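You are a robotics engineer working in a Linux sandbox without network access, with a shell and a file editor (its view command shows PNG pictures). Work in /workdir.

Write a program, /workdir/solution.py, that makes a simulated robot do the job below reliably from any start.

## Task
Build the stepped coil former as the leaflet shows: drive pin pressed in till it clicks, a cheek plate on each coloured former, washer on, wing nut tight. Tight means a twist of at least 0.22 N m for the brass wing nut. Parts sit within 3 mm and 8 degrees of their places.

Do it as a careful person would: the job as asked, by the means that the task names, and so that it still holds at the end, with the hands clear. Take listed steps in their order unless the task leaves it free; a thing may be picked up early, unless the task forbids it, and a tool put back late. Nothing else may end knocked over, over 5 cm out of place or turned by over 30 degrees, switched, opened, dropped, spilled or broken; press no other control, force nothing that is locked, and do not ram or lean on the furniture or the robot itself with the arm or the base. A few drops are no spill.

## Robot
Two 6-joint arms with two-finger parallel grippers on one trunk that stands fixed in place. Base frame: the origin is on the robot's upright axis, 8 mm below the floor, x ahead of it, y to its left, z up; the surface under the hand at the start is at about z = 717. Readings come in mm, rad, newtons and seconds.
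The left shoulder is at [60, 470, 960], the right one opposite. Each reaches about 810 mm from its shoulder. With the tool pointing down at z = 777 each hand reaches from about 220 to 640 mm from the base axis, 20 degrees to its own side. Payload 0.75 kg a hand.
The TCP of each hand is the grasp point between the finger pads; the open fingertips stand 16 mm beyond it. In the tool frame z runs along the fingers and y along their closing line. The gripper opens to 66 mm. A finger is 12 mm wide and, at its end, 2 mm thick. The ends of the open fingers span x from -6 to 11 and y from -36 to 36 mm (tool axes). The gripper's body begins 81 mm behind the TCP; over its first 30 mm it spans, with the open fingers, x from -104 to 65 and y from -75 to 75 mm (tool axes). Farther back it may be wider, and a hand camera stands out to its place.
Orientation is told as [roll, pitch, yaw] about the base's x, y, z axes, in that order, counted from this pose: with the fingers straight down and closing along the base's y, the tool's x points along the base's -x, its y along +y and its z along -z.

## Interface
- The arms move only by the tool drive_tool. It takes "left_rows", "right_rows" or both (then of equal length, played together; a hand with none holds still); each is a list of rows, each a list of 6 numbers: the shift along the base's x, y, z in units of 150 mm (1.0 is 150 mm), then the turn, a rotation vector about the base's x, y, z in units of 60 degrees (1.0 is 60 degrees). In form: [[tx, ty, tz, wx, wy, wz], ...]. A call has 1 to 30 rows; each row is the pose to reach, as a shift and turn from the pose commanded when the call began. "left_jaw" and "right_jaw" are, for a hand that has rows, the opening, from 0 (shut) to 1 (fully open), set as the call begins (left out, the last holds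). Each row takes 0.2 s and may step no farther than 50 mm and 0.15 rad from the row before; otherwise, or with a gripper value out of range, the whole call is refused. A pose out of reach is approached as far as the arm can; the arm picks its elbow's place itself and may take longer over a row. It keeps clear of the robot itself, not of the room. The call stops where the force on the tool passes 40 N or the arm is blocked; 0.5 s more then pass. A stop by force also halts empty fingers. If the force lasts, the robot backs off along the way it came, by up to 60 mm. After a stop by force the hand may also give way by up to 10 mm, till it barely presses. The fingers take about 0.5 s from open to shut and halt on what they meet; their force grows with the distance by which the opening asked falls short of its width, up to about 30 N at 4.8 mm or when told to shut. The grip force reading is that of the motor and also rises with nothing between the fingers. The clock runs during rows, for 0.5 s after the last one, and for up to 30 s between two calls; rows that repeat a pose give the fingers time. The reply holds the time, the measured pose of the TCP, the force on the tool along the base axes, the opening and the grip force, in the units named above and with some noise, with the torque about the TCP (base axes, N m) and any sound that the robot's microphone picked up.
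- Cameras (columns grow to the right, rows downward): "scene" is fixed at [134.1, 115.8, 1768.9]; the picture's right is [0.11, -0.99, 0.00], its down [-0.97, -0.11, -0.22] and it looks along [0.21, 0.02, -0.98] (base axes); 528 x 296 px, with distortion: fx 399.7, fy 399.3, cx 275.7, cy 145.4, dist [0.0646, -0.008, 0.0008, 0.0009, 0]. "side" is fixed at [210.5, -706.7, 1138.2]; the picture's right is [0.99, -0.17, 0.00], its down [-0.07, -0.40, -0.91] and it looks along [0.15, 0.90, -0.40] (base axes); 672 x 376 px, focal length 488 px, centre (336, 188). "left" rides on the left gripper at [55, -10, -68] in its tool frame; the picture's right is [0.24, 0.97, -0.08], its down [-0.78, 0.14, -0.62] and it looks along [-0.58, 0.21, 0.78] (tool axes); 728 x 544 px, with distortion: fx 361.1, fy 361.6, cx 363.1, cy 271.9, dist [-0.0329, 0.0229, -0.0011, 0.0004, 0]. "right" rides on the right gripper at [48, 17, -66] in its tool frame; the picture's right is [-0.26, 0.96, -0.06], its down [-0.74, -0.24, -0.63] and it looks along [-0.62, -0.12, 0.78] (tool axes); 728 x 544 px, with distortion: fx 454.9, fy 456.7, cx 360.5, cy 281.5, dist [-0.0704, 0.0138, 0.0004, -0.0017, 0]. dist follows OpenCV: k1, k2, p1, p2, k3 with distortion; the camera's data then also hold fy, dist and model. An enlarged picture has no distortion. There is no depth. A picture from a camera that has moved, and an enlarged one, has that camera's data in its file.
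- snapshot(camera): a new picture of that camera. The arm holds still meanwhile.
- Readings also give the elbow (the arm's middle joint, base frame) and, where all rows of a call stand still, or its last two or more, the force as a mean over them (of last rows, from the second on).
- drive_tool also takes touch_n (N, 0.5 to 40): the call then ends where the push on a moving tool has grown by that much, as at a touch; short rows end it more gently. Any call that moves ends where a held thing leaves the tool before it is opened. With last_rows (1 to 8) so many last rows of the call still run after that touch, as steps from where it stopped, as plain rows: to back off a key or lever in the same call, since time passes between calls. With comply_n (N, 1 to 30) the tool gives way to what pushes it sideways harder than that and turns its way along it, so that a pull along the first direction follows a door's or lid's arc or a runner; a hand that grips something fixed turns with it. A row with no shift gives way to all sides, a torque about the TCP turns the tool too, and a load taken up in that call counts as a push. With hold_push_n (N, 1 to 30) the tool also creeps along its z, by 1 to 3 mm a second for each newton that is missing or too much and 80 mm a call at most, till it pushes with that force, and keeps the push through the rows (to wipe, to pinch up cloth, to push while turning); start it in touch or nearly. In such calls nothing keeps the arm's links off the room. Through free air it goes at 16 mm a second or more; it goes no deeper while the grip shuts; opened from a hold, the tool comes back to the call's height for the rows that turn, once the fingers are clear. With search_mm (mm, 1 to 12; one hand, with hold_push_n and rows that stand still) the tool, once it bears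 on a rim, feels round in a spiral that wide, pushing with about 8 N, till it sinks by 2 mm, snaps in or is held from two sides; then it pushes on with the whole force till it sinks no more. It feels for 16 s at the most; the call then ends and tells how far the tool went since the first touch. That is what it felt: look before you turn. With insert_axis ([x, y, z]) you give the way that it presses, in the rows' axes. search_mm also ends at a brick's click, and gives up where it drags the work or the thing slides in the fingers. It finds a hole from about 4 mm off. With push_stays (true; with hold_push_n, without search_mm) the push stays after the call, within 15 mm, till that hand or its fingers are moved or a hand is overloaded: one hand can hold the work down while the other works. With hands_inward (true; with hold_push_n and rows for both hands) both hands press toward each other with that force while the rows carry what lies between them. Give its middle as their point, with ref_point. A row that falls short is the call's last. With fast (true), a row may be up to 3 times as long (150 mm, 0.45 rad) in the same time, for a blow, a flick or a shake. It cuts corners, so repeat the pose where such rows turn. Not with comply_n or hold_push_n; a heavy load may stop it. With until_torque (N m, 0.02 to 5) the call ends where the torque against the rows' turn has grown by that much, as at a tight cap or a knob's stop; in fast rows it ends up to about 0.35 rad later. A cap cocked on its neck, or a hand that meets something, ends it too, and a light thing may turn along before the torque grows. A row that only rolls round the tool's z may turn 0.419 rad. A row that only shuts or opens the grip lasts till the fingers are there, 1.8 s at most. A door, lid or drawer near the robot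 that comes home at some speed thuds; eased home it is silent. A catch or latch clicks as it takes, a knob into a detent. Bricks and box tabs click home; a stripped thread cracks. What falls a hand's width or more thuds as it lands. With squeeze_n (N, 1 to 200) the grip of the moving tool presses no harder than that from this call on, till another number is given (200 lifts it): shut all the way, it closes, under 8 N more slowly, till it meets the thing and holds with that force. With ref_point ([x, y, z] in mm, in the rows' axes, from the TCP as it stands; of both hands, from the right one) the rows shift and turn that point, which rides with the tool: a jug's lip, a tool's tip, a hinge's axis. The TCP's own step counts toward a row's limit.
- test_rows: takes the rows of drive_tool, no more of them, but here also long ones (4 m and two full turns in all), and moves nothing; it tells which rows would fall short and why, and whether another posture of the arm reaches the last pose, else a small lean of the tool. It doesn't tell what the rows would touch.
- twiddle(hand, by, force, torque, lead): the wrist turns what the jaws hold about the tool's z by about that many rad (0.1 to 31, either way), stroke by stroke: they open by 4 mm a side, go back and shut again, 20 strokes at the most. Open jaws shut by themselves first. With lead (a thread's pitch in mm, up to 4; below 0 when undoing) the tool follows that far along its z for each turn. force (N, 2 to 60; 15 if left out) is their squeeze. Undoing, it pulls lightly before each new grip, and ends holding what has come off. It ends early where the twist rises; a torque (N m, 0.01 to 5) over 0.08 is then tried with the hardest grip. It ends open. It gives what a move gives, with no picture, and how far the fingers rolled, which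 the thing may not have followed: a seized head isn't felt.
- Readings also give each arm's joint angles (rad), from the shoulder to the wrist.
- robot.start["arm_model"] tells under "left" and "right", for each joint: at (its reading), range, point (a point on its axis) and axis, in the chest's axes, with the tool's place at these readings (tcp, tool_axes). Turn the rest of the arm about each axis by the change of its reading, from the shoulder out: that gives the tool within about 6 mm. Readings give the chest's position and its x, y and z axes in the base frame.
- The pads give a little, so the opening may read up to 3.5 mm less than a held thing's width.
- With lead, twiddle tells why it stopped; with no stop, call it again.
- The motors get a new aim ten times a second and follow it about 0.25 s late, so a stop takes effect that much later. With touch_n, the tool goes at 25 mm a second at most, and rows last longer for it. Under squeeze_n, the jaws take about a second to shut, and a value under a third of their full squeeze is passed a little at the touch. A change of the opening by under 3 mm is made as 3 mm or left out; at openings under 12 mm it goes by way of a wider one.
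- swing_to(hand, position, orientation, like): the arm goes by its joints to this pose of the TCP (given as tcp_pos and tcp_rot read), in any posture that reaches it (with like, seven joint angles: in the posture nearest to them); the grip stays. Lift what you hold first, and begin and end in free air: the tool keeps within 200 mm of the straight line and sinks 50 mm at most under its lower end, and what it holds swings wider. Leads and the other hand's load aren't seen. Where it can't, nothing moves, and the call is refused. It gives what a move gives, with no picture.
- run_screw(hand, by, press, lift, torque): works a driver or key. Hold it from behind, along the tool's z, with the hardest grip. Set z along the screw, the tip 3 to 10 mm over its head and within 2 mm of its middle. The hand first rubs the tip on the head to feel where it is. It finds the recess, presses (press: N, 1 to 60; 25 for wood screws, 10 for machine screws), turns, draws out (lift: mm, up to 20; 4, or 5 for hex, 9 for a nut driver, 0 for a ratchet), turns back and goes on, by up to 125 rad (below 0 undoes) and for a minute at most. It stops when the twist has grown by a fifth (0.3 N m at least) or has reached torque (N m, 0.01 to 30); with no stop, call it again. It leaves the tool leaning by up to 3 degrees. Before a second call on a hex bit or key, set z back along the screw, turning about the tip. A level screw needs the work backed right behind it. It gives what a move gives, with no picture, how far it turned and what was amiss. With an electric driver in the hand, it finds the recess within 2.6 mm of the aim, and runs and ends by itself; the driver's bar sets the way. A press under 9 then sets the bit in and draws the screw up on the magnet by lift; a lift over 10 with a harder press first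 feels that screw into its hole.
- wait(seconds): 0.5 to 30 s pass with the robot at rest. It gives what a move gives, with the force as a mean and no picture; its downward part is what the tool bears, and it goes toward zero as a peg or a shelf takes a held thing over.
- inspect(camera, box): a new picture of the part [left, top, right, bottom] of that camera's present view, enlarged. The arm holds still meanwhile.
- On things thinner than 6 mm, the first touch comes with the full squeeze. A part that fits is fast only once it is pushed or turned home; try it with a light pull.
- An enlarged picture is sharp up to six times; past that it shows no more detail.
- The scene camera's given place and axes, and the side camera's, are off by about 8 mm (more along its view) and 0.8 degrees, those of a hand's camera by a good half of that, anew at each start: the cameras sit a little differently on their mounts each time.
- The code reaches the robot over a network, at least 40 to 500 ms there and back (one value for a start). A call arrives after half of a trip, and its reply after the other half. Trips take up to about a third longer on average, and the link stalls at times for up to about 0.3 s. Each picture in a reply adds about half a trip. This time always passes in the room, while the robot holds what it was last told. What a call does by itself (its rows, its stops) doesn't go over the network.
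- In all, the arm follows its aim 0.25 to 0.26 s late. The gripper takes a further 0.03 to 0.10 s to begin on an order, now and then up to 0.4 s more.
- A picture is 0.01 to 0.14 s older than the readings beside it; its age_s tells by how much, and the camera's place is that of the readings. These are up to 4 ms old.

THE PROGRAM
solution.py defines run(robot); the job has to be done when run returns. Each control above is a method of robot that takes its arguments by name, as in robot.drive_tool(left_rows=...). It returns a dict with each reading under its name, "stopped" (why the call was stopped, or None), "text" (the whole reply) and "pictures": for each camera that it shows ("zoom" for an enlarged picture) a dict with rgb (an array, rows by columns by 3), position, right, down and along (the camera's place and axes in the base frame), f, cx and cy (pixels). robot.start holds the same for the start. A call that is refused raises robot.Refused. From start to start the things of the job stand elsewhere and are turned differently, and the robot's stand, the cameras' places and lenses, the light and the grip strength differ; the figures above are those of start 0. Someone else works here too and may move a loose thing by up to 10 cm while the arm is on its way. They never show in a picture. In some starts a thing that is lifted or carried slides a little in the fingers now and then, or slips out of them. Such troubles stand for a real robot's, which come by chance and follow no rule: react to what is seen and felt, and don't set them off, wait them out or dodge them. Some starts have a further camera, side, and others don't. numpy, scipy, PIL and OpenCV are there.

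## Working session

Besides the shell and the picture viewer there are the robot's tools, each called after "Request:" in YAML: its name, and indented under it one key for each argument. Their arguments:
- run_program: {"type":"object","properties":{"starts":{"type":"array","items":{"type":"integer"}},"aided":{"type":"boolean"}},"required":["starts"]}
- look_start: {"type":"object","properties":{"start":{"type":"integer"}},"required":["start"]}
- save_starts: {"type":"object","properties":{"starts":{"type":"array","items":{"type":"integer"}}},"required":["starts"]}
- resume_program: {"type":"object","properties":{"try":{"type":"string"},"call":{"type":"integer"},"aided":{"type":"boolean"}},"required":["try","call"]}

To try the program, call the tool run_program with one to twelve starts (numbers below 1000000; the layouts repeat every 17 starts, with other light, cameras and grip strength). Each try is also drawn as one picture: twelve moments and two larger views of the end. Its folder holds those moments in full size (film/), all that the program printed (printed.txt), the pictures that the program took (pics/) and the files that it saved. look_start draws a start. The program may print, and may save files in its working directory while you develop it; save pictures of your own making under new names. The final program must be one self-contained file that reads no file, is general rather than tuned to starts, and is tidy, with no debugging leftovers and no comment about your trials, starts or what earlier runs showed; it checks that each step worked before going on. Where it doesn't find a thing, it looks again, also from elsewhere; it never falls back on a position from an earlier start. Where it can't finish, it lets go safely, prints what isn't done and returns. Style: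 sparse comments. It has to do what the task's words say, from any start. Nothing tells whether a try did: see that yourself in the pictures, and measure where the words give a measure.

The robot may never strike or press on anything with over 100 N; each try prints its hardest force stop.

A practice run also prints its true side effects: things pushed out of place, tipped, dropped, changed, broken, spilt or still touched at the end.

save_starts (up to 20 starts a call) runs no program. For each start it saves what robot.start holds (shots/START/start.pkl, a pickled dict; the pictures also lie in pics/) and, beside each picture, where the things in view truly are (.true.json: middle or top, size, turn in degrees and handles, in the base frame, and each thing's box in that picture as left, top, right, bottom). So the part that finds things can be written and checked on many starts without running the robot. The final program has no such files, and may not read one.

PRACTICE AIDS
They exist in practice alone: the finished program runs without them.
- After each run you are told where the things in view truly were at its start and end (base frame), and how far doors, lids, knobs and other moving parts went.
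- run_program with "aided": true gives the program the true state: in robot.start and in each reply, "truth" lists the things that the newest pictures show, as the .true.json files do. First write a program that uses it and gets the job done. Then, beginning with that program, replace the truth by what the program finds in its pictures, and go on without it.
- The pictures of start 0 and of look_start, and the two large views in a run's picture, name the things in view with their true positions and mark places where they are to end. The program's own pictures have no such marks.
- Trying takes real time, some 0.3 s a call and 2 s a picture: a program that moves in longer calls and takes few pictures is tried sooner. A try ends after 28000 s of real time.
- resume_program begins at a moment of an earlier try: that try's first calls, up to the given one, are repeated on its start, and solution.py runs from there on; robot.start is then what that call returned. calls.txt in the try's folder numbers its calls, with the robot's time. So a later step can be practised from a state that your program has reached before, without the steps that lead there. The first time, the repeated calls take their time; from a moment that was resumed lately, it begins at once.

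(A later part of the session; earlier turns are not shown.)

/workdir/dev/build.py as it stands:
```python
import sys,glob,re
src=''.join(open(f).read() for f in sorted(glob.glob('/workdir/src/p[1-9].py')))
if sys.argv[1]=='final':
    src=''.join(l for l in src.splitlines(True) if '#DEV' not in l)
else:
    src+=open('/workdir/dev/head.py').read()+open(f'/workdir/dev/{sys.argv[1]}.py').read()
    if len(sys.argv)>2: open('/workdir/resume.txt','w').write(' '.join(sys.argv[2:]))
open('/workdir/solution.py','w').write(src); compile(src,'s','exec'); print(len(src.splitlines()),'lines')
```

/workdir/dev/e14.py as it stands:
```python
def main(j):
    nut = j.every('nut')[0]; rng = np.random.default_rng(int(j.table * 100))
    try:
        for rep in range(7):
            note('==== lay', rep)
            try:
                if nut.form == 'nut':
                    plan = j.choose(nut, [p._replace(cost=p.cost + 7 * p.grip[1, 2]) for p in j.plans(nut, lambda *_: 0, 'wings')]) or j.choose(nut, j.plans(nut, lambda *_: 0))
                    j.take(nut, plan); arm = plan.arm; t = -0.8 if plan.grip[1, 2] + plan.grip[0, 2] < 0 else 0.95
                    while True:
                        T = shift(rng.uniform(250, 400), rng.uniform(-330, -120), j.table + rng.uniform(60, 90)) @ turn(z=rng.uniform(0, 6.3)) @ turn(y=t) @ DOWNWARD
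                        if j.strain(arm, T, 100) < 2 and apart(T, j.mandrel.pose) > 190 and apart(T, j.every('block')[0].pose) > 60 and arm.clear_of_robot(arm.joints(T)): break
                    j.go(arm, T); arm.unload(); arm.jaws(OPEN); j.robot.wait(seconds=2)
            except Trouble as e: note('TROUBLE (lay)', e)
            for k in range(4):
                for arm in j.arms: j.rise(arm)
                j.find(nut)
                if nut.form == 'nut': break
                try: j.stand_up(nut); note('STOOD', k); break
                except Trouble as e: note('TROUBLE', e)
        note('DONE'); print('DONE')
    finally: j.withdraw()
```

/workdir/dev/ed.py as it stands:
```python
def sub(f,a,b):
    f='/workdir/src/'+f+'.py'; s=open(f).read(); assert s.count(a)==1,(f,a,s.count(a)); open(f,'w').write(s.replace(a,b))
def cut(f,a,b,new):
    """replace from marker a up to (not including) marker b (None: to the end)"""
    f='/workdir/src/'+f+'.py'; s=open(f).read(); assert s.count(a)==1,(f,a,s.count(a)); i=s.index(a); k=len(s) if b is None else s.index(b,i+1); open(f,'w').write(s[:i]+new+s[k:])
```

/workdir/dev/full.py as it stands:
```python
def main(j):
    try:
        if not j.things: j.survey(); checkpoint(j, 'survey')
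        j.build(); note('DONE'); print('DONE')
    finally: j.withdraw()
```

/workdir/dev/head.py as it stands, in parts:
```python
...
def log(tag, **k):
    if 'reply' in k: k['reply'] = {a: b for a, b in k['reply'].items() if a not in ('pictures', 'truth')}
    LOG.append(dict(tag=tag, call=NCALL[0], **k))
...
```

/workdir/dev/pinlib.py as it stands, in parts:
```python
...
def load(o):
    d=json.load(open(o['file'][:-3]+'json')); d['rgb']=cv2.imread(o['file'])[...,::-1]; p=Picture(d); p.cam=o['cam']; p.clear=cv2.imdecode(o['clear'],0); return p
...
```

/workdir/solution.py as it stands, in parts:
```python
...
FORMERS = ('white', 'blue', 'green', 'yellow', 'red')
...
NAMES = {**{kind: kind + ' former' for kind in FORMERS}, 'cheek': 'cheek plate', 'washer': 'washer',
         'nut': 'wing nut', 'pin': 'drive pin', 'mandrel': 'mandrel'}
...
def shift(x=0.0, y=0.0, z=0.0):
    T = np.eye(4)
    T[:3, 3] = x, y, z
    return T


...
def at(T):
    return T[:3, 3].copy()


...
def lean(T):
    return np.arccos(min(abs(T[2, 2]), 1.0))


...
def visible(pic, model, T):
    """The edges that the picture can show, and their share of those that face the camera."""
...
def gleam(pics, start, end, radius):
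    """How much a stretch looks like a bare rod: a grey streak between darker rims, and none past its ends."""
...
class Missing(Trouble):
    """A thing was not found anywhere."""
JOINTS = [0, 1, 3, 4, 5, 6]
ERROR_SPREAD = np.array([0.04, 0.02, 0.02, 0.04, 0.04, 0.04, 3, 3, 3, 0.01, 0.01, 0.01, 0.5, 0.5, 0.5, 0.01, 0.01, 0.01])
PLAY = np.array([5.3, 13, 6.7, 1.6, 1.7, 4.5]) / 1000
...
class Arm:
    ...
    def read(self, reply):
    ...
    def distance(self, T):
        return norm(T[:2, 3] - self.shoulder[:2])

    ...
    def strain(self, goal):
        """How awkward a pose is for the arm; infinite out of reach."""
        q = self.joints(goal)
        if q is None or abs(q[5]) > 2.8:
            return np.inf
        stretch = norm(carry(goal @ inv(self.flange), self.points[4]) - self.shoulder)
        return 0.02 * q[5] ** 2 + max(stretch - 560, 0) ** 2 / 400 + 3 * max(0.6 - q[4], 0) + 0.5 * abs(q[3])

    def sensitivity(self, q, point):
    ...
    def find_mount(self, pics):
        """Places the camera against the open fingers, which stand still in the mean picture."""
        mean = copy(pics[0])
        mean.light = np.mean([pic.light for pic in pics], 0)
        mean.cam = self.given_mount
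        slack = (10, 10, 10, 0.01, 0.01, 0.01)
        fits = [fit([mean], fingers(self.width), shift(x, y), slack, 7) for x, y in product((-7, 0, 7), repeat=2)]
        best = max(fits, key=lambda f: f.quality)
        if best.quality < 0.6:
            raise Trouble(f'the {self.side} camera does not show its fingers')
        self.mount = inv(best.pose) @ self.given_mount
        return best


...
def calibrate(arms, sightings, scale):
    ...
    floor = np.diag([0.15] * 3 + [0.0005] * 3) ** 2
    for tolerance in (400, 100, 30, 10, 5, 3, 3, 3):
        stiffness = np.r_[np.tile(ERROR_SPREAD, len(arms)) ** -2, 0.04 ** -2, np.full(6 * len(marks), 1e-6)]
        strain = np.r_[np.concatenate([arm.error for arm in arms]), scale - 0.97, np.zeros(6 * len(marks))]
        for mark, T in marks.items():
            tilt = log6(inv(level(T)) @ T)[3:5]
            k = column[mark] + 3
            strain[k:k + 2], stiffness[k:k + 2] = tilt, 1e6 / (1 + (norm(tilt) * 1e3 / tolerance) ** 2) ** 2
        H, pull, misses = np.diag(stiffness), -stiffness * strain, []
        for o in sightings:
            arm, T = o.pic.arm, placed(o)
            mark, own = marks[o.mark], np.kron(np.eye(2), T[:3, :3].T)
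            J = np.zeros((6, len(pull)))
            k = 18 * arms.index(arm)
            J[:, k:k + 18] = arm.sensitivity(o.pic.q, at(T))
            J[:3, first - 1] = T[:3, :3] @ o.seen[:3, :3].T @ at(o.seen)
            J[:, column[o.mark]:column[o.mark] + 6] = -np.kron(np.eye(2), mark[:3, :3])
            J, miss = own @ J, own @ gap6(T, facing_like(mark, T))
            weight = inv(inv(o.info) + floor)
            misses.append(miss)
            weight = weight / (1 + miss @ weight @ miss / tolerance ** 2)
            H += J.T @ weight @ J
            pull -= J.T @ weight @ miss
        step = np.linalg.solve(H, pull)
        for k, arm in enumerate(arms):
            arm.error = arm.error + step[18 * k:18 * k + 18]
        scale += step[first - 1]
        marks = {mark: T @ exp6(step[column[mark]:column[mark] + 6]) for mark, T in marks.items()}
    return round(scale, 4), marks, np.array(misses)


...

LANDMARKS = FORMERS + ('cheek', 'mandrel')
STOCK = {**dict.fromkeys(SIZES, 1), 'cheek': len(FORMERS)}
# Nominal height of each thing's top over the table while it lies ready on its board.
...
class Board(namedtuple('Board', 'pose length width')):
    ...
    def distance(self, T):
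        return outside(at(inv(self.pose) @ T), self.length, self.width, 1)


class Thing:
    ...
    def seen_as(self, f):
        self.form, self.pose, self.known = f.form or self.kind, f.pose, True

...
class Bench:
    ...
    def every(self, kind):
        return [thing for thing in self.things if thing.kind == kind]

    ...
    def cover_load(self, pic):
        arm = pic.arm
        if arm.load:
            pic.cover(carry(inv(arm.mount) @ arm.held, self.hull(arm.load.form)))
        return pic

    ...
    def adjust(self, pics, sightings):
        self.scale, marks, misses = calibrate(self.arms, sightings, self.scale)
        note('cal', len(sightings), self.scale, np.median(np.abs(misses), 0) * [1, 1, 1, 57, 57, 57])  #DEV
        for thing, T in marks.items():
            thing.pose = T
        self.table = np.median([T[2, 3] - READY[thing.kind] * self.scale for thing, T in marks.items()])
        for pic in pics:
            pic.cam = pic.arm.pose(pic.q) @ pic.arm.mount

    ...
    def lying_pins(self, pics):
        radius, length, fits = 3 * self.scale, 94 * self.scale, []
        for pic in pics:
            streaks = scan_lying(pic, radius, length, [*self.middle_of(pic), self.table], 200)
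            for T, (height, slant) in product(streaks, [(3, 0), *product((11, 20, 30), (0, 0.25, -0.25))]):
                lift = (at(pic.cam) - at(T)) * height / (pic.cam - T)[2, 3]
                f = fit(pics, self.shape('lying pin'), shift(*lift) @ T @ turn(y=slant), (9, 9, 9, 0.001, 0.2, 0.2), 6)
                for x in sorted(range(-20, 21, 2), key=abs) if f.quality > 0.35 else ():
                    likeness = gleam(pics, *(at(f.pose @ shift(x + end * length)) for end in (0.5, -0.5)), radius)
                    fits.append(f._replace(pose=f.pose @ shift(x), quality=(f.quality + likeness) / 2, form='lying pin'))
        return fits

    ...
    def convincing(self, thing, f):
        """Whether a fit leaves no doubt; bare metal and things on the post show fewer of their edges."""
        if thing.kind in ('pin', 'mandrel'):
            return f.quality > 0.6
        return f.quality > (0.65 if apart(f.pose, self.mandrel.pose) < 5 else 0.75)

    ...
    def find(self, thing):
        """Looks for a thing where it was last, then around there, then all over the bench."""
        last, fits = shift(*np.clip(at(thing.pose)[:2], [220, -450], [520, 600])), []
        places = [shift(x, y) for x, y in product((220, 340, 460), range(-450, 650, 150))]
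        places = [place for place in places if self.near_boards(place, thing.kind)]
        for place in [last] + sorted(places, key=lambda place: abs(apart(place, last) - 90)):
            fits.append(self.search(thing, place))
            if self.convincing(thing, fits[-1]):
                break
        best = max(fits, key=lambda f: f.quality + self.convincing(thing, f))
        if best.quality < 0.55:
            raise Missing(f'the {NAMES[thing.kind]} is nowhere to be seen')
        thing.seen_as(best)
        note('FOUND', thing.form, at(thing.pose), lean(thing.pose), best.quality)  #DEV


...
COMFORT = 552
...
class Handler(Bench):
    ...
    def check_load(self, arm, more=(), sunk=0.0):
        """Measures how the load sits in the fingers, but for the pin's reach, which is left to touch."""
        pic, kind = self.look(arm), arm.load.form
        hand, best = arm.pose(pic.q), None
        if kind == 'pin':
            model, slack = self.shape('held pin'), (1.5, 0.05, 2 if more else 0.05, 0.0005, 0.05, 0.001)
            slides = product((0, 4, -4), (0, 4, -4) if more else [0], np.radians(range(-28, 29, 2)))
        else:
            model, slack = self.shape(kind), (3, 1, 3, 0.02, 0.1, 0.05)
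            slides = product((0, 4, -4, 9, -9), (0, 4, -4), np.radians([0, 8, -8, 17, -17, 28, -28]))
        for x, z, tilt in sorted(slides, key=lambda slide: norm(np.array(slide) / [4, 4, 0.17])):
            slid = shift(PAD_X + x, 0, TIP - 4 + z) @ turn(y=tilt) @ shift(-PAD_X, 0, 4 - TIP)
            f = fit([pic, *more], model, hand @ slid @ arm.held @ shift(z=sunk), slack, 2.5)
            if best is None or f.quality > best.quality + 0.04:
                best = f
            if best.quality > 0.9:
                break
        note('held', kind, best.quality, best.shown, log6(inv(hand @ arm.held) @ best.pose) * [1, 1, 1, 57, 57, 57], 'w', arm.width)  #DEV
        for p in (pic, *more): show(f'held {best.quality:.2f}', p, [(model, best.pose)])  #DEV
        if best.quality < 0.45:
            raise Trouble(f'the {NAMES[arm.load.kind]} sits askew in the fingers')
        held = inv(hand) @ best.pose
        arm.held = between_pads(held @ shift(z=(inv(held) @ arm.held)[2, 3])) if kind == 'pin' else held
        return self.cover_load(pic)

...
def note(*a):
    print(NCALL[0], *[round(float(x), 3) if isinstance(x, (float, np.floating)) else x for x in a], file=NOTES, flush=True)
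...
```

View /workdir/v/m1.png

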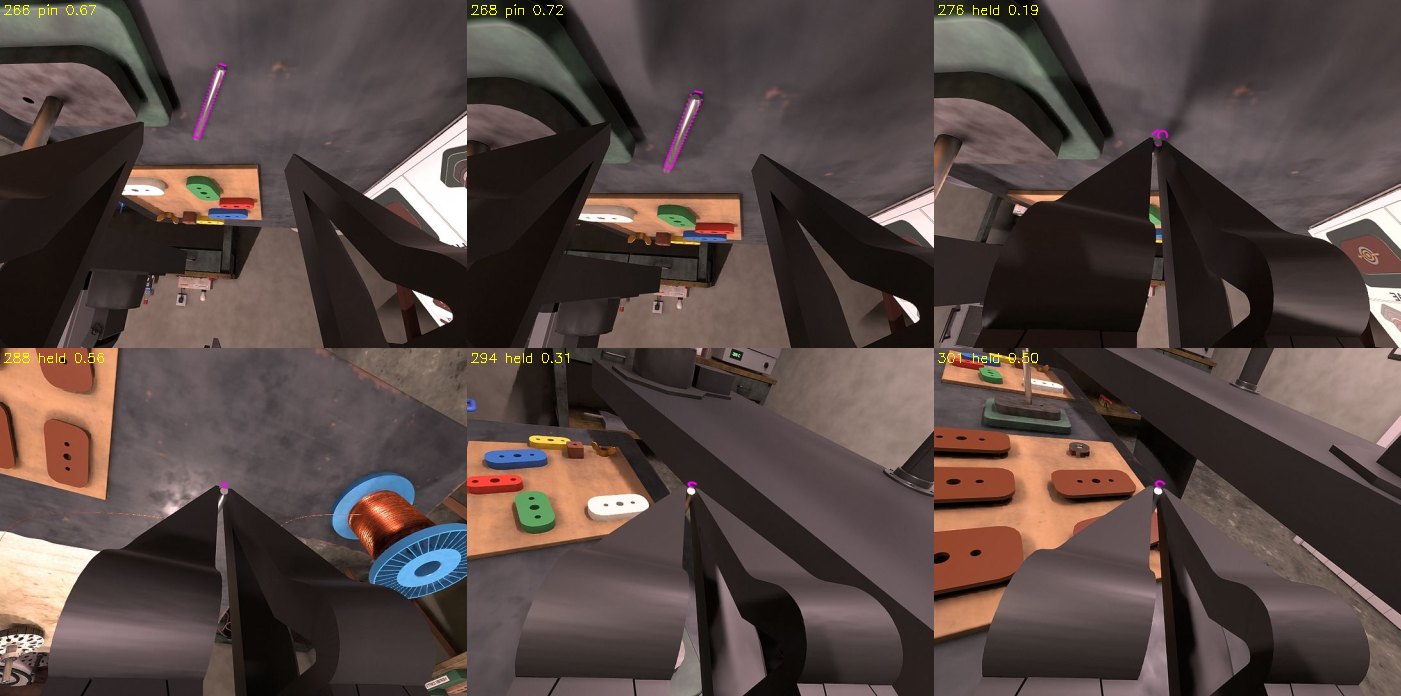

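```bash
cd /workdir && grep -h "held pin" runs/045_*/notes.txt runs/049_start{1,3,5,8,14}/notes.txt | awk '{print $5, $4}' | sort -n | head -30 | tr '\n' ';'; echo; cat src/p2.py
```

```text
0.084 0.778;0.085 0.889;0.1 0.8;0.117 0.417;0.217 0.87;0.245 0.885;0.377 0.825;0.377 0.95;0.421 0.844;0.421 1.0;0.439 0.894;0.453 0.771;0.495 0.811;0.551 0.966;0.562 0.898;0.571 0.983;0.63 0.969;0.651 0.912;0.66 0.829;0.66 0.886;0.664 0.662;0.664 0.766;0.664 0.879;0.667 0.986;0.67 0.972;0.676 0.649;0.676 0.87;0.679 0.597;0.685 0.729;0.692 0.834;


# ---------------------------------------------------------------- pictures

Fit = namedtuple('Fit', 'pose quality shown info form', defaults=[None])
FREE = (30, 30, 30, 0.2, 0.2, 0.2)
FLAT = (3, 3, 3, 0.002, 0.002, 0.2)


class Picture:
    """An undistorted picture; cam is the best known pose of its camera."""

    def __init__(self, data):
        self.rgb = np.ascontiguousarray(data['rgb'], np.float32)
        self.light = cv2.GaussianBlur((self.rgb / 255) ** 2.2, (0, 0), 0.8)
        self.f, self.centre = data['f'], np.array([data['cx'], data['cy']]) - 0.5
        self.cam = shift(*data['position'])
        self.cam[:3, :3] = Rotation.from_matrix(np.c_[data['right'], data['down'], data['along']]).as_matrix()
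        self.clear = np.pad(np.ones(np.array(self.rgb.shape[:2]) - 6, np.uint8), 3)
        self.arm = self.q = None

    def pixels(self, points):
        """Where points, given in the camera's frame, are shown."""
        return self.f * points[..., :2] / np.maximum(points[..., 2:], 1.0) + self.centre

    def sample(self, uv, image=None):
        uv = np.clip(uv, -9999, 9999).astype(np.float32)
        return cv2.remap(self.light if image is None else image, uv, None, cv2.INTER_LINEAR,
                         borderMode=cv2.BORDER_REPLICATE)

    def shows(self, uv):
        k = np.clip(np.round(uv), 0, np.array(self.clear.shape[::-1]) - 1).astype(int)
        return self.clear[k[..., 1], k[..., 0]] > 0

    def cover(self, points):
        """Marks what the convex hull of these points, in the camera's frame, hides."""
        uv = self.pixels(points[points[:, 2] > 8])
        if len(uv) > 2:
            hull = cv2.convexHull(np.round(uv).astype(np.int32))
            cv2.fillConvexPoly(self.clear, hull, 0)
            cv2.polylines(self.clear, [hull], True, 0, int(self.f / 40))


def project(pic, lines, T):
    """Points, pixels and picture normals of edges at the pose T in the camera's frame."""
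    points, tangents = carry(T, lines[:, :3]), lines[:, 3:6] @ T[:3, :3].T
    points = points + lines[:, 9:] * unit(np.cross(tangents, points))
    uv = pic.pixels(points)
    along = unit(pic.pixels(points + 0.1 * tangents) - uv)
    return points, uv, np.c_[along[:, 1], -along[:, 0]]


def visible(pic, model, T):
    """The edges that the picture can show, and their share of those that face the camera."""
    points, uv, _ = project(pic, model.lines, T)
    eye, own, walls = at(inv(T)), carry(inv(T), points), model.lines[:, 6:9]
    facing = (np.sum(walls * unit(eye - own), 1) * pic.f > 5 * points[:, 2]) | ~walls.any(1)
    facing &= ~hidden(own, eye, model.solids)
    shown = facing & pic.shows(uv) & (points[:, 2] > 15)
    return model.lines[shown], shown.sum() / max(facing.sum(), 1)


def edge_peaks(pic, uv, normals, reach):
    """Offsets of the three strongest edges across each point, and how far each is trusted."""
    steps = np.arange(-reach - 2, reach + 2.1)
    along = np.c_[-normals[:, 1], normals[:, 0]][:, None]
    across = uv[:, None] + steps[None, :, None] * normals[:, None]
    strips = [pic.sample(across + k * along) for k in (-3, -1.5, 0, 1.5, 3)]
    profile = np.mean(strips, 0)
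    slope = norm(profile[:, 2:] - profile[:, :-2], axis=2) / 2
    slope -= 0.08 * norm(strips[4] + strips[3] - strips[1] - strips[0], axis=2)[:, 1:-1]
    a, b, c = slope[:, :-2], slope[:, 1:-1], slope[:, 2:]
    gain = 116 * (profile[:, 2:-2].mean(2) + 0.004) ** -0.55
    power = np.where((b >= a) & (b > c) & pic.shows(across[:, 2:-2]), b * gain, 0)
    offset = steps[2:-2] + np.clip(0.5 * (a - c) / np.minimum(a - 2 * b + c, -1e-9), -0.5, 0.5)
    best = np.argsort(-power, 1)[:, :3]
    offset, power = np.take_along_axis(offset, best, 1), np.take_along_axis(power, best, 1)
    return offset, np.clip((power - 1.5) / 3, 0, 1) * (0.3 + 0.7 * power / (np.abs(power[:, :1]) + 1e-6))


def fit(pics, model, guess, slack=FREE, reach=4.0):
    """Moves a shape onto the edges within reach; slack tells how far each of its axes may stray."""
    T, prior = guess.copy(), np.diag(np.array(slack, float) ** -2)
    for span in (reach, reach / 2, reach / 4, 0):
        targets, shown = [], 0
        for pic in pics:
            view = inv(pic.cam)
            lines, share = visible(pic, model, view @ T)
            if len(lines) > 8:
                points, uv, normals = project(pic, lines, view @ T)
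                pixels = int(np.clip(span * pic.f / points[:, 2].mean(), 3, 60))
                targets.append((pic, view, lines, uv, normals, pixels, *edge_peaks(pic, uv, normals, pixels)))
                shown = max(shown, share)
        if not targets:
            return Fit(T, 0.0, 0.0, prior)
        for narrow in (2, 3, 4, 6):
            info, pull, hits = np.zeros((6, 6)), np.zeros(6), []
            for pic, view, lines, uv0, normals, pixels, offset, trust in targets:
                C, sigma = view @ T, max(pixels / narrow, 0.7)
                points, uv, _ = project(pic, lines, C)
                miss = offset - np.sum((uv - uv0) * normals, 1)[:, None]
                weight = trust / (1 + (miss / sigma) ** 2) ** 2
                pick = np.arange(len(miss)), np.argmax(weight, 1)
                miss, weight = miss[pick], weight[pick]
                g = np.c_[normals, -np.sum(normals * points[:, :2], 1) / points[:, 2]] * pic.f / points[:, 2:]
                J = np.c_[g @ C[:3, :3], np.cross(points - at(C), g) @ C[:3, :3]]
                info += J.T @ (J * weight[:, None]) / sigma ** 2
                pull += J.T @ (weight * miss) / sigma ** 2
                hits.append((np.abs(miss) < 1.2) & (weight > 0.01))
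            T = T @ exp6(np.linalg.solve(info + prior, pull - prior @ log6(inv(guess) @ T)))
    return Fit(T, np.concatenate(hits).mean(), shown, info)


def edge_maps(pic, xs, ys, z):
    """The picture laid on a level plane, as edge strengths in 12 directions."""
    points = carry(inv(pic.cam), np.stack([*np.meshgrid(xs, ys), np.full((len(ys), len(xs)), z)], -1))
    uv = pic.pixels(points)
    blur = 0.35 * pic.f * (xs[1] - xs[0]) / max(pic.cam[2, 3] - z, 50)
    image = pic.sample(uv, cv2.GaussianBlur(pic.rgb, (0, 0), max(blur, 0.6)))
    valid = cv2.erode((pic.shows(uv) & (points[..., 2] > 20)).astype(np.uint8), np.ones((3, 3)))
    gx, gy = cv2.Sobel(image, -1, 1, 0) / 8, cv2.Sobel(image, -1, 0, 1) / 8
    xx, yy, xy = (gx * gx).sum(2), (gy * gy).sum(2), (gx * gy).sum(2)
    power, maps = valid * (xx + yy) / (xx + yy + 50), []
    for angle in np.arange(12) * PI / 6:
        match = 0.5 + 0.5 * ((xx - yy) * float(np.cos(angle)) + 2 * xy * float(np.sin(angle))) / (xx + yy + 1e-3)
        spread = cv2.dilate(power * np.square(match * match), np.ones((2, 2)))
        maps.append(cv2.GaussianBlur(spread, (0, 0), 0.7))
    return maps


def scan(pic, models, middle, half, step=2.0, count=3, period=PI):
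    """For each shape, the level poses about middle at which its top edges fit the picture best."""
    pad = int(max(norm(m.lines[:, :2], axis=1).max() for m in models) / step) + 3
    n = int(half / step)
    grid = np.arange(-n - pad, n + pad + 1) * step
    xs, ys, size = grid + middle[0], grid + middle[1], 2 * n + 1
    maps, results = {}, []
    for model in models:
        lines = model.lines
        upper = (np.abs(lines[:, 5]) < 0.9) & ~lines[:, 6:9].any(1)
        lines = lines[upper & ~hidden(lines[:, :3], 1e5 * UP, model.solids)][::2]
        heights = 3 * np.round(lines[:, 2] / 3)
        for z in set(heights) - set(maps):
            maps[z] = edge_maps(pic, xs, ys, middle[2] + z)
        turns = max(int(period * norm(lines[:, :2], axis=1).max() / (1.8 * step)), 1)
        best, best_yaw = np.zeros((2, size, size), np.float32)
        for yaw in np.arange(turns) * period / turns:
            cells = np.round(carry(turn(z=yaw), lines[:, :3])[:, :2] / step + 0.5).astype(int) + pad
            ways = np.round((np.arctan2(lines[:, 4], lines[:, 3]) + yaw) * 12 / PI + 6).astype(int) % 12
            score = np.zeros((size, size), np.float32)
            for (x, y), way, z in zip(cells, ways, heights):
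                score += maps[z][way][y:y + size, x:x + size]
            best_yaw[score > best] = yaw
            np.maximum(best, score, out=best)
        found = []
        for _ in range(count):
            y, x = np.unravel_index(np.argmax(best), best.shape)
            if best[y, x] > 0.25 * len(lines):
                found.append(shift(xs[x + pad], ys[y + pad], middle[2]) @ turn(z=best_yaw[y, x]))
            cv2.circle(best, (int(x), int(y)), int(14 / step), 0, -1)
        results.append(found)
    return results


def scan_upright(pics, radius, length, middle, half, count=6):
    """Poses about middle, the height of its top, at which the pictures agree on a standing rod."""
    grid = np.arange(-half, half + 0.1, 1.0)
    xs, ys = np.meshgrid(grid + middle[0], grid + middle[1])
    votes, voters = np.zeros((2, *xs.shape), np.float32)
    for pic in pics:
        view = inv(pic.cam)
        rows, columns = np.indices(pic.clear.shape)
        upright = unit(pic.f * view[:2, 2] - (np.dstack([columns, rows]) - pic.centre) * view[2, 2])
        across = np.float32(upright[..., ::-1] * [1, -1])
        soft = cv2.GaussianBlur(pic.rgb, (0, 0), 0.9)
        gx, gy = cv2.Sobel(soft, -1, 1, 0) / 8, cv2.Sobel(soft, -1, 0, 1) / 8
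        power = np.sum((gx * across[..., :1] + gy * across[..., 1:]) ** 2, 2)
        other = np.sum(gx * gx + gy * gy, 2) - power
        strength = cv2.dilate(power / (power + 12 * other + 12), np.ones((3, 3)))
        for z in middle[2] - np.linspace(0.05, 0.95, 10) * length:
            points = carry(view, np.dstack([xs, ys, np.full_like(xs, z)]))
            uv = pic.pixels(points)
            side = pic.sample(uv, across) * radius * pic.f / np.maximum(points[..., 2:], 20)
            shown = pic.shows(uv) & (points[..., 2] > 20)
            votes += shown * np.sqrt(pic.sample(uv + side, strength) * pic.sample(uv - side, strength))
            voters += shown
    score, found = votes / (voters + 8), []
    for _ in range(count):
        y, x = np.unravel_index(np.argmax(score), score.shape)
        found.append(shift(xs[y, x], ys[y, x], middle[2]))
        cv2.circle(score, (int(x), int(y)), 10, 0, -1)
    return found


def gleam(pics, start, end, radius):
    """How much a stretch looks like a bare rod: a grey streak between darker rims, and none past its ends."""
    parts, score, count = np.linspace(-0.2, 1.2, 57), 0, 0
    own = np.abs(parts - 0.5) < 0.5
    for pic in pics:
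        points = carry(inv(pic.cam), start + np.outer(parts, end - start))
        across = radius * unit(np.cross(points[-1] - points[0], points))
        uv = pic.pixels(points + np.linspace(-1, 1, 11)[:, None, None] * across)
        rgb, shown = pic.sample(uv, pic.rgb), pic.shows(uv).all(0)
        light = rgb.mean(2)
        middle = np.where(rgb.min(2) > 0.7 * rgb.max(2), light, 0)[2:-2].max(0)
        streak = shown & (middle > 1.25 * np.maximum(light[:3].min(0), light[-3:].min(0)) + 8)
        score, count = score + streak[own].sum() - streak[~own].sum(), count + shown[own].sum()
    return score / max(count, 70)


def scan_lying(pic, radius, length, middle, half, count=4):
    """Level poses about middle that lie along thin bright streaks."""
    streaks, size = copy(pic), int(2 * radius * pic.f / norm(at(pic.cam) - middle)) + 1
    streaks.rgb = np.dstack([cv2.morphologyEx(pic.rgb.min(2), cv2.MORPH_TOPHAT, np.ones((size, size)))] * 3)
    sides = Shape(np.vstack([line((-length / 2, y, 0), (length / 2, y, 0), 32) for y in (-1.5, 1.5)]), [])
    return scan(streaks, [sides], middle, half, 1.25, count)[0]
```

```bash
cd /workdir/dev && timeout 500 python3 -c "
import pickle,numpy as np,glob,re
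np.set_printoptions(precision=2,suppress=True,linewidth=200)
L=pickle.load(open('/workdir/runs/049_start12/log.pkl','rb'))
st=pickle.loads([e for e in L if e['tag']=='state'][0]['st']); lim={a['side']:a['limits'] for a in st['arms']}
print(lim['left'].T)
for e in L:
    if e['tag']=='drive' and (182<=e['call']<=187 or 265<e['call']<276): print(e['call'],e['aim'])
for f in sorted(glob.glob('/workdir/runs/044_*/log.pkl')):
    L=pickle.load(open(f,'rb'))
    D=[e for e in L if e['tag']=='drive' and e['call']>47]
    print(f,np.min([np.minimum(e['aim']-lim[e['side']][:,0],lim[e['side']][:,1]-e['aim']) for e in D],0))
"
```

```text
[[-3.05 -1.82  0.03 -3.05 -1.83 -3.05]
 [ 3.05  1.22  3.11  3.05  2.2   3.05]]
182 [ 0.74  0.98  0.95  0.54  1.1  -1.55]
184 [ 0.77  1.1   0.87  0.55  1.07 -1.57]
187 [ 0.77  1.14  0.81  0.55  1.1  -1.59]
267 [ 0.77  1.1   0.86  0.55  1.08 -1.58]
270 [ 0.77  1.12  0.85  0.56  1.07 -1.59]
271 [ 0.77  1.16  0.83  0.56  1.05 -1.6 ]
272 [ 0.77  1.16  0.83  0.56  1.05 -1.6 ]
273 [ 0.77  1.16  0.83  0.56  1.05 -1.6 ]
275 [ 0.77  1.08  0.87  0.56  1.09 -1.58]
/workdir/runs/044_start26/log.pkl [1.75 0.17 0.66 2.35 0.78 0.3 ]
/workdir/runs/044_start27/log.pkl [1.83 0.19 0.52 2.27 0.33 0.3 ]
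/workdir/runs/044_start28/log.pkl [1.85 0.21 0.72 2.75 0.45 0.26]
/workdir/runs/044_start29/log.pkl [1.88 0.27 0.54 2.5  0.46 0.3 ]
/workdir/runs/044_start30/log.pkl [1.66 0.17 0.56 2.32 0.5  0.3 ]
/workdir/runs/044_start31/log.pkl [1.83 0.18 0.53 2.13 0.56 0.3 ]
/workdir/runs/044_start32/log.pkl [1.8  0.22 0.53 2.47 0.52 0.3 ]
/workdir/runs/044_start33/log.pkl [1.7  0.28 0.7  0.78 0.3  0.49]
/workdir/runs/044_start34/log.pkl [1.78 0.21 0.53 2.   0.07 0.26]
/workdir/runs/044_start86/log.pkl [1.79 0.25 0.52 2.46 0.59 0.3 ]
```

```bash
cd /workdir/dev && python3 - <<'EOF'
from ed import *
sub('p3', """        return 0.02 * q[5] ** 2 + max(stretch - 560, 0) ** 2 / 400 + 3 * max(0.6 - q[4], 0) + 0.5 * abs(q[3])
""", """        spare = np.abs(self.limits - q[:, None])[:5].min()
        bent = 0.5 * abs(q[3]) + 3 * max(0.6 - q[4], 0) + 0.02 * q[5] ** 2
        return bent + max(stretch - 560, 0) ** 2 / 400 + 25 * max(0.15 - spare, 0)
""")
sub('p5', """            slides = product((0, 4, -4), (0, 4, -4) if more else [0], np.radians(range(-28, 29, 2)))
""", """            slides = product((0, 4, -4), (0, 4, -4) if more else [0], np.radians(range(-28, 29, 2)))
            if not more and visible(pic, model, inv(arm.mount) @ arm.held)[1] < 0.3:
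                return self.cover_load(pic)
""")
sub('p4', """            if self.convincing(thing, fits[-1]):
                break
        best = max(fits, key=lambda f: f.quality + self.convincing(thing, f))
        if best.quality < 0.55:
""", """            alike = [f for f in fits if f.quality > 0.5 and norm(at(f.pose) - at(fits[-1].pose)) < 8]
            if self.convincing(thing, fits[-1]) or (thing.kind == 'pin' and len(alike) > 2):
                fits = alike
                break
        best = max(fits, key=lambda f: f.quality + self.convincing(thing, f))
        if best.quality < (0.5 if thing.kind == 'pin' else 0.55):
""")
# tidy
sub('p3', """        self.mount = inv(best.pose) @ self.given_mount
        return best
""", """        self.mount = inv(best.pose) @ self.given_mount
""")
sub('p3', "H, pull, misses = np.diag(stiffness), -stiffness * strain, []", "H, pull = np.diag(stiffness), -stiffness * strain")
sub('p3', "            misses.append(miss)\n", "")
sub('p3', "marks, np.array(misses)", "marks")
sub('p4', "self.scale, marks, misses = ", "self.scale, marks = ")
sub('p4', ", np.median(np.abs(misses), 0) * [1, 1, 1, 57, 57, 57])", ")")
sub('p3', "ERROR_SPREAD = np.array([0.04, 0.02, 0.02, 0.04, 0.04, 0.04, 3, 3, 3, 0.01, 0.01, 0.01, 0.5, 0.5, 0.5, 0.01, 0.01, 0.01])",
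 "# How far the joints' zeros, the shoulder's pose and the tool's pose may be off.\nERROR_SPREAD = np.r_[0.04, 0.02, 0.02, 0.04, 0.04, 0.04, np.repeat([3, 0.01, 0.5, 0.01], 3)]")
EOF
cd /workdir && python3 dev/build.py final && awk 'length>120{print NR": "$0}' solution.py; cat > dev/lint.py <<'EOF'
import ast,re,builtins
s=open('/workdir/solution.py').read(); t=ast.parse(s)
for fn in ast.walk(t):
    if isinstance(fn,ast.FunctionDef):
        st={n.id for n in ast.walk(fn) if isinstance(n,ast.Name) and isinstance(n.ctx,ast.Store)}|{a.arg for a in fn.args.args}
        ld={n.id for n in ast.walk(fn) if isinstance(n,ast.Name) and isinstance(n.ctx,ast.Load)}
        u=st-ld-{'_','self'}
        if u: print('unused local',fn.name,u)
        if len(re.findall(r'\b'+fn.name+r'\b',s))<2 and fn.name!='run': print('unused fn',fn.name)
for n in t.body:
    names=[]
    if isinstance(n,ast.Assign): names=[x.id for x in ast.walk(n) if isinstance(x,ast.Name) and isinstance(x.ctx,ast.Store)]
    if isinstance(n,(ast.Import,ast.ImportFrom)): names=[a.asname or a.name for a in n.names]
    for k in names:
        if len(re.findall(r'\b'+k+r'\b',s))<2: print('unused global',k)
sa={n.attr for n in ast.walk(t) if isinstance(n,ast.Attribute) and isinstance(n.ctx,ast.Store)}
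la={n.attr for n in ast.walk(t) if isinstance(n,ast.Attribute) and isinstance(n.ctx,ast.Load)}
print('unread attrs',sa-la)
defd={n.id for n in ast.walk(t) if isinstance(n,ast.Name) and isinstance(n.ctx,ast.Store)}|{n.arg for n in ast.walk(t) if isinstance(n,ast.arg)}|{n.name for n in ast.walk(t) if isinstance(n,(ast.FunctionDef,ast.ClassDef,ast.ExceptHandler))}|{a.asname or a.name for a in ast.walk(t) if isinstance(a,ast.alias)}
print('undefined',{n.id for n in ast.walk(t) if isinstance(n,ast.Name)}-defd-set(dir(builtins)))
print('dev attrs', [k for k in ('force','before') if k in la])
EOF
python3 dev/lint.py; cat dev/dry.py | head -80
```

```text
1880 lines
1043:                     fits.append(f._replace(pose=f.pose @ shift(x), quality=(f.quality + likeness) / 2, form='lying pin'))
1517:         need = max([60] + [np.inf if second.load else self.main.distance(pin.pose) - COMFORT for pin in self.every('pin')])
unused global LANDMARKS
unread attrs set()
undefined set()
dev attrs []
import os,sys,json,glob,pickle
os.chdir('/tmp'); exec(compile(open('/workdir/solution.py').read(),'/workdir/solution.py','exec'))
KIND={'mandrel':'mandrel','brown':'cheek','wide':'washer','drive':'pin','brass':'nut',**{k:k for k in FORMERS}}
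class Mock:
    Refused=KeyError
    def __init__(s,k):
        s.start=pickle.load(open(f'/workdir/shots/{k}/start.pkl','rb')); s.r=dict(s.start); s.A={n:Arm(s,n) for n in('left','right')}; s.C={n:a.command(a.q) for n,a in s.A.items()}; s.r['clock']=0; s.n=0
    def test_rows(s,**k): return {'text':''}
    def wait(s,**k): return dict(s.r)
    def inspect(s,camera,box):
        a=s.A[camera]; C=a.forward(a.q)[0]@a.given_mount; return {'pictures':{'zoom':dict(s.start['pictures'][camera],position=at(C),right=C[:3,0],down=C[:3,1],along=C[:3,2])}}
    def drive_tool(s,**k):
        n='left' if 'left_rows' in k else 'right'; a=s.A[n]; rows=np.array(k[n+'_rows'])*ROW_UNITS; assert len(rows)<=30; P=C0=s.C[n]; m=3 if k.get('fast') else 1; json.dumps(k)
        for r in rows:
            T=turn(*r[3:])@C0; T[:3,3]=at(C0)+r[:3]; g=gap6(T,P); assert norm(g[:3])<50*m and norm(g[3:])<.15*m,g; P=T; a.q=a.solve(T,a.q)[0]
        q=a.q
        for _ in range(3): a.q=q-SAG*a.forward(a.q)[1][2]
        b=J.arms[n=='right']; fr=sys._getframe(3).f_locals
        if 'lead' in fr: a.q=fr['q']
        else: a.q=b.q
        s.C[n]=P; T=a.forward(a.q)[0]; ja=np.zeros(7); ja[JOINTS]=a.q; s.r['clock']+=0.2*len(rows)+.5
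        s.r.update({n+'_tcp_pos':at(T),n+'_tcp_rot':Rotation.from_matrix((T@DOWNWARD)[:3,:3]).as_euler('xyz'),n+'_joint angles':ja,'stopped':None})
        names=[f.name for f in traceback.extract_stack()]
        if n+'_jaw' in k:
            w=k[n+'_jaw']*66
            if w==0 and 'grasp' in names: w=sys._getframe(4).f_locals['plan'].width-1
            s.r[n+'_width']=w
        if 'press_pin' in names: s.n+=1; s.r['heard']='snap' if s.n>12 else None
        if 'turn_nut' in names:
            t=J.every('nut')[0]; g=(inv(J.mandrel.pose@J.seat('nut'))@t.pose)[2,3]; t.pose=shift(z=-.15*(g>0))@t.pose; s.r[n+'_ft_torque']=[0,0,0.1+(g<=0)]
        return dict(s.r)
fit=lambda pics,model,guess,slack=None,reach=0: Fit(guess,.95,1,np.eye(6))
Course.entered=lambda self,least: -self.height()>least
for k in map(int,sys.argv[1:]):
    th={(t['name'],tuple(t.get('centre',[0]))):t for f in glob.glob(f'/workdir/shots/{k}/pics/*.true.json') for t in json.load(open(f))['things']}.values()
    J=Job(Spy(Mock(k))); J.scale=sc=round([t['size'][0]/130 for t in th if t['name'].startswith('mandrel')][0],3)
    for t in th:
        a=KIND.get(t['name'].split()[0])
        if a: J.things.append(Thing(a,shift(*t['centre'][:2],t['foot_top_z'][0]+SIZES[a][3]*sc)@turn(z=np.radians(t['yaw']))))
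    J.table=J.mandrel.pose[2,3]-30*sc
    for n in('former board','cheek board'):
        b=[t for t in th if t['name']==n]
        J.boards.append(Board(shift(*b[0]['centre'])@turn(z=np.radians(b[0]['yaw'])),*b[0]['size'][:2]) if b else Board(shift(*np.mean([at(t.pose) for t in J.things if t.kind in('cheek','washer')],0)),250,280))
    Job.spot=lambda self,t,pics,place=None: Fit(t.pose,.9,1,None)
    NCALL[0]=0; main(J); print(k,NCALL,CLOCK)
```

```bash
cd /workdir/dev && python3 - <<'EOF'
from ed import *
cut('p4', """            alike = [f for f in fits""", None, """            alike = [f for f in fits if f.quality > 0.5 and norm(at(f.pose) - at(fits[-1].pose)) < 8]
            if self.convincing(thing, fits[-1]) or (thing.kind == 'pin' and len(alike) > 2):
                note('FOUND', alike[-1].form, at(alike[-1].pose), lean(alike[-1].pose), alike[-1].quality)  #DEV
                return thing.seen_as(alike[-1])
        best = max(fits, key=lambda f: f.quality)
        if best.quality < 0.55:
            raise Missing(f'the {NAMES[thing.kind]} is nowhere to be seen')
        note('FOUND at last', best.form, at(best.pose), lean(best.pose), best.quality)  #DEV
        return thing.seen_as(best)
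""")
sub('p4', "LANDMARKS = FORMERS + ('cheek', 'mandrel')\n", "")
sub('p4', """                    likeness = gleam(pics, *(at(f.pose @ shift(x + end * length)) for end in (0.5, -0.5)), radius)
                    fits.append(f._replace(pose=f.pose @ shift(x), quality=(f.quality + likeness) / 2, form='lying pin'))
""", """                    pose = f.pose @ shift(x)
                    likeness = gleam(pics, at(pose @ shift(length / 2)), at(pose @ shift(-length / 2)), radius)
                    fits.append(f._replace(pose=pose, quality=(f.quality + likeness) / 2, form='lying pin'))
""")
sub('p6', """        need = max([60] + [np.inf if second.load else self.main.distance(pin.pose) - COMFORT for pin in self.every('pin')])
""", """        beyond = [np.inf if second.load else self.main.distance(pin.pose) - COMFORT for pin in self.every('pin')]
        need = max([60] + beyond)
""")
EOF
cd /workdir && python3 dev/build.py final && awk 'length>120{print NR": "$0}' solution.py; python3 dev/lint.py; python3 dev/build.py full && timeout 560 python3 dev/dry.py 5; cat dev/full.py; python3 dev/build.py e16 049_start12 96; sed -n 90,100p runs/049_start12/calls.txt | cut -c1-150
```

```text
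1880 lines
unread attrs set()
undefined set()
dev attrs []
1980 lines
DONE
5 [570] [1035.5999999999988]
def main(j):
    try:
        if not j.things: j.survey(); checkpoint(j, 'survey')
        j.build(); note('DONE'); print('DONE')
    finally: j.withdraw()
1981 lines
90 257.3 s drive_tool
91 258.9 s drive_tool
92 259.1 s inspect
93 262.6 s drive_tool
94 262.9 s inspect
95 266.5 s drive_tool
96 266.8 s inspect
97 269.5 s snapshot
98 275.4 s drive_tool
99 281.7 s drive_tool
100 283.1 s drive_tool
```

Request:
resume_program:
  try: "049_start12"
  call: 96

```text
start 12: the program ran to its end; ended at 636 s after 147 calls; force stops 0; side effects: none; picture: runs/050_start12/film.png
truly, at the start (base frame, mm): mandrel foot middle [393.0, -32.0, 768.0], turned 160.0 degrees; white former middle [257.0, -185.0, 722.0], turned 176.0 degrees; brown cheek plate middle [438.0, 310.0, 727.0], turned -6.0 degrees; blue former middle [361.0, -333.0, 722.0], turned 6.0 degrees; brown cheek plate middle [428.0, 217.0, 727.0], turned -6.0 degrees; green former middle [356.0, -200.0, 722.0], turned -88.0 degrees; brown cheek plate middle [419.0, 125.0, 727.0], turned -6.0 degrees; yellow former middle [307.0, -390.0, 722.0], turned 174.0 degrees; brown cheek plate middle [303.0, 320.0, 727.0], turned -173.0 degrees; red former middle [390.0, -266.0, 722.0], turned 179.0 degrees; brown cheek plate middle [300.0, 233.0, 727.0], turned 176.0 degrees; wide washer middle [287.0, 139.0, 727.0], turned 66.0 degrees; drive pin middle [254.0, -350.0, 761.0], turned 163.0 degrees; brass wing nut middle [225.0, -355.0, 727.0], turned 146.0 degrees; former board middle [309.0, -272.0, 723.0], turned -94.0 degrees; cheek board middle [363.0, 224.0, 717.0], turned -96.0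 degrees
truly, at the end (base frame, mm): mandrel foot middle [324.0, 3.0, 768.0], turned 172.0 degrees; white former middle [257.0, -185.0, 722.0], turned 176.0 degrees; brown cheek plate middle [438.0, 310.0, 727.0], turned -6.0 degrees; blue former middle [361.0, -333.0, 722.0], turned 6.0 degrees; brown cheek plate middle [428.0, 217.0, 727.0], turned -6.0 degrees; green former middle [356.0, -200.0, 722.0], turned -88.0 degrees; brown cheek plate middle [419.0, 125.0, 727.0], turned -6.0 degrees; yellow former middle [307.0, -390.0, 722.0], turned 174.0 degrees; brown cheek plate middle [303.0, 320.0, 727.0], turned -173.0 degrees; red former middle [390.0, -266.0, 722.0], turned 179.0 degrees; brown cheek plate middle [300.0, 233.0, 727.0], turned 176.0 degrees; wide washer middle [287.0, 139.0, 727.0], turned 66.0 degrees; drive pin middle [305.0, 6.0, 768.0], turned -172.0 degrees; brass wing nut middle [225.0, -355.0, 727.0], turned 146.0 degrees; former board middle [309.0, -272.0, 723.0], turned -94.0 degrees; cheek board middle [363.0, 224.0, 717.0], turned -96.0 degrees
DONE
```

```bash
cd /workdir && ls runs | tail -4 && grep -v -e settle -e REFUSED runs/050_start12/notes.txt | cut -c1-150 | tail -40; rm -rf src_050; cp -r src src_050; sed -i 's/range(7)/range(4)/' dev/e14.py; grep CHECKPOINT runs/038_start69/notes.txt | tail -2; python3 dev/build.py e14 038_start69 582
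```

```text
049_start3
049_start5
049_start8
050_start12
129 refresh pin 0.558 0.883 [ 0.09  0.63 -0.66  0.42  0.1   0.05]
132 at grip [0.42 0.17 0.68]
133 width 4.4 5.65
135 place 3.708 [413.   -12.   712.21] -1.571
140 held lying pin 0.615 0.433 [ 0.46  0.66 -1.67 -0.11 -6.6   1.69] w 4.4
142 put [-1.85  0.45  0.33] [-6.2 -8.1  3.7] 4.4
151 spot lying pin [412.42 -10.71 711.55] [0.65, 0.65, 0.65, 0.64, 0.64, 0.64]
157 spot lying pin [410.72  -9.55 714.29] [0.61, 0.6, 0.6, 0.6, 0.6, 0.6]
157 FOUND lying pin [410.72  -9.55 714.29] 0.002 0.609
164 plan lying pin 6.77 left tilt -0.5 19.65 0 10
168 refresh pin 0.8 1.0 [-0.08  1.37  0.06 -0.01  0.    0.08]
170 refresh pin 0.9 1.0 [-0.59 -0.4  -0.46 -0.09  0.    1.79]
174 at grip [ 1.23 -1.62  2.43]
176 width 4.4 5.65
184 refresh mandrel 0.88 0.778 [-0.56  0.29  0.07 -0.05 -0.    0.02]
189 witness 0.862 0.981 [ 0.91 -0.4   0.2   0.14 -0.03  0.03] -0.584
190 held pin 0.782 0.729 [-2.24  0.    0.23 -0.    0.32  0.  ] w 4.4
193    offered [-1.01 -0.48 -2.78] [-2.4  3.5  4.4]
195    push 5 [ 1.24  0.41 -7.21]
196    push 7 [-0.18 -0.07 -7.63]
197    push 9 [-0.29  0.87 -8.79]
199 witness 0.808 0.807 [ 0.89 -0.4   0.19  0.18 -0.03  0.06] -0.433
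200 held pin 0.755 0.676 [ 0.14 -0.    7.82 -0.    0.06 -0.  ] w 4.4
200 TRY pin 0 [-0.19  0.2   3.86] [-0.17 -0.17 -8.74] [0.1 0.  0.4]
201 home pin [ 0.02  0.2  -8.66] -13.182
211 refresh mandrel 0.929 0.963 [ 0.25 -0.18 -0.02  0.05  0.02  0.07]
211 pin top 0.944 1.0 [ 0.19 -0.22  4.36]
216 press 4 [-0.38  0.2   4.58] [-1.   0.4  4.6]
217 press 6 [-0.29  0.    4.47] [1.2 0.2 7.9]
218 press 10 [-0.18  0.3   4.48] [ 1.1 -1.1 10. ]
219 press 14 [-0.78  0.9   3.7 ] [-1.   2.8 14.6]
220 SOUND snap
220 press 18 [-0.21  0.68 -0.09] [ 1.  -2.  16.7]
227 refresh mandrel 0.928 0.969 [-0.06  0.03  0.07 -0.01  0.01 -0.05]
227 pin top 0.981 1.0 [ 0.58 -0.62  0.08]
234 straight [-0.42  0.31 -8.  ] 4.4
241 refresh mandrel 0.928 0.969 [ 0.1  -0.04  0.07 -0.   -0.   -0.01]
241 pin top 0.956 1.0 [ 0.67 -0.44  0.1 ]
241 DONE
243 END t 636.2 cpu 63.889
553 CHECKPOINT cheek t 1093.0 cpu 90.814
582 CHECKPOINT washer t 1138.1 cpu 97.218
1997 lines
```

Request:
resume_program:
  try: "038_start69"
  call: 582

```text
start 69: the program ran to its end; ended at 1770 s after 292 calls; force stops 0; side effects: none; picture: runs/051_start69/film.png
truly, at the start (base frame, mm): mandrel foot middle [371.0, 20.0, 772.0], turned 25.0 degrees; white former middle [260.0, -163.0, 727.0], turned 10.0 degrees; brown cheek plate middle [364.0, 360.0, 732.0], turned 3.0 degrees; blue former middle [268.0, -267.0, 727.0], turned 78.0 degrees; brown cheek plate middle [368.0, 274.0, 732.0], turned 3.0 degrees; green former middle [347.0, -181.0, 727.0], turned 23.0 degrees; brown cheek plate middle [372.0, 188.0, 732.0], turned 3.0 degrees; yellow former middle [352.0, -340.0, 727.0], turned 130.0 degrees; brown cheek plate middle [239.0, 356.0, 732.0], turned 10.0 degrees; red former middle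 [387.0, -259.0, 727.0], turned 63.0 degrees; brown cheek plate middle [242.0, 264.0, 732.0], turned 167.0 degrees; wide washer middle [245.0, 182.0, 731.0], turned 111.0 degrees; drive pin middle [247.0, -316.0, 765.0], turned 88.0 degrees; brass wing nut middle [196.0, -319.0, 731.0], turned -179.0 degrees; former board middle [300.0, -247.0, 728.0], turned -92.0 degrees; cheek board middle [304.0, 271.0, 722.0], turned -87.0 degrees
truly, at the end (base frame, mm): mandrel foot middle [340.0, 4.0, 772.0], turned 19.0 degrees; white former middle [340.0, 4.0, 747.0], turned 18.0 degrees; brown cheek plate middle [340.0, 5.0, 798.0], turned 17.0 degrees; blue former middle [340.0, 5.0, 762.0], turned 18.0 degrees; brown cheek plate middle [340.0, 4.0, 769.0], turned 18.0 degrees; green former middle [340.0, 4.0, 776.0], turned 18.0 degrees; brown cheek plate middle [340.0, 4.0, 754.0], turned 18.0 degrees; yellow former middle [339.0, 4.0, 791.0], turned 18.0 degrees; brown cheek plate middle [340.0, 5.0, 813.0], turned 17.0 degrees; red former middle [340.0, 5.0, 806.0], turned 17.0 degrees; brown cheek plate middle [340.0, 4.0, 784.0], turned -162.0 degrees; wide washer middle [340.0, 4.0, 817.0], turned 31.0 degrees; drive pin middle [358.0, 10.0, 773.0], turned -120.0 degrees; brass wing nut middle [359.0, -224.0, 731.0], turned -119.0 degrees; former board middle [300.0, -246.0, 728.0], turned -92.0 degrees; cheek board middle [311.0, 258.0, 722.0], turned -91.0 degrees
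DONE
```

```bash
cd /workdir && grep -E "====|STOOD|TROUBLE|FOUND|Trace|Error" runs/051_start69/notes.txt | cut -c1-150; python3 dev/build.py final && python3 dev/lint.py && grep -n -E "note\(|show\(|log\(|checkpoint|open\(|#" solution.py | cut -c1-140; cp solution.py final_052.py
```

```text
582 ==== lay 0
621 FOUND nut [ 371.82 -279.45  731.07] 0.0 0.858
621 ==== lay 1
649 FOUND lying nut [ 376.63 -272.    727.03] 0.251 0.847
681 FOUND nut [ 379.46 -276.06  730.36] 0.0 0.885
681 STOOD 0
681 ==== lay 2
710 FOUND lying nut [ 378.08 -260.57  727.14] 0.269 0.907
739 FOUND lying nut [ 383.71 -269.18  726.22] 0.247 0.904
739 TROUBLE the wing nut lies on its side
745 FOUND lying nut [ 383.64 -269.04  726.56] 0.269 0.884
775 FOUND nut [ 378.73 -264.61  729.59] 0.0 0.875
775 STOOD 1
775 ==== lay 3
801 FOUND lying nut [ 226.52 -208.65  729.71] 0.281 0.791
840 FOUND lying nut [ 348.81 -221.62  726.93] 0.255 0.887
840 TROUBLE the wing nut lies on its side
846 FOUND lying nut [ 348.84 -221.44  727.33] 0.269 0.915
873 FOUND nut [ 356.26 -228.46  731.25] 0.0 0.885
873 STOOD 1
1880 lines
unread attrs set()
undefined set()
dev attrs []
25:# Nominal length, width, corner radius and height; all things share one measured scale.
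41:# ---------------------------------------------------------------- poses
105:# ---------------------------------------------------------------- shapes
107:# A row of lines: point, tangent, wall, tube radius. A lower edge's wall is the outward normal of
108:# the side above it times its height. A row of solids: x, length, width, corner, bottom, top.
161:# The nut's frame about the point between its wing tips, halfway between the two ways in which it lies.
248:# ---------------------------------------------------------------- pictures
464:# ---------------------------------------------------------------- arms
475:# How far the joints' zeros, the shoulder's pose and the tool's pose may be off.
775:# ---------------------------------------------------------------- the bench
778:# Nominal height of each thing's top over the table while it lies ready on its board.
1124:# ---------------------------------------------------------------- handling
1127:# Nominal width between the fingers, depth of the fingertips under the top, depth of the contact.
1390:# ---------------------------------------------------------------- the job
```

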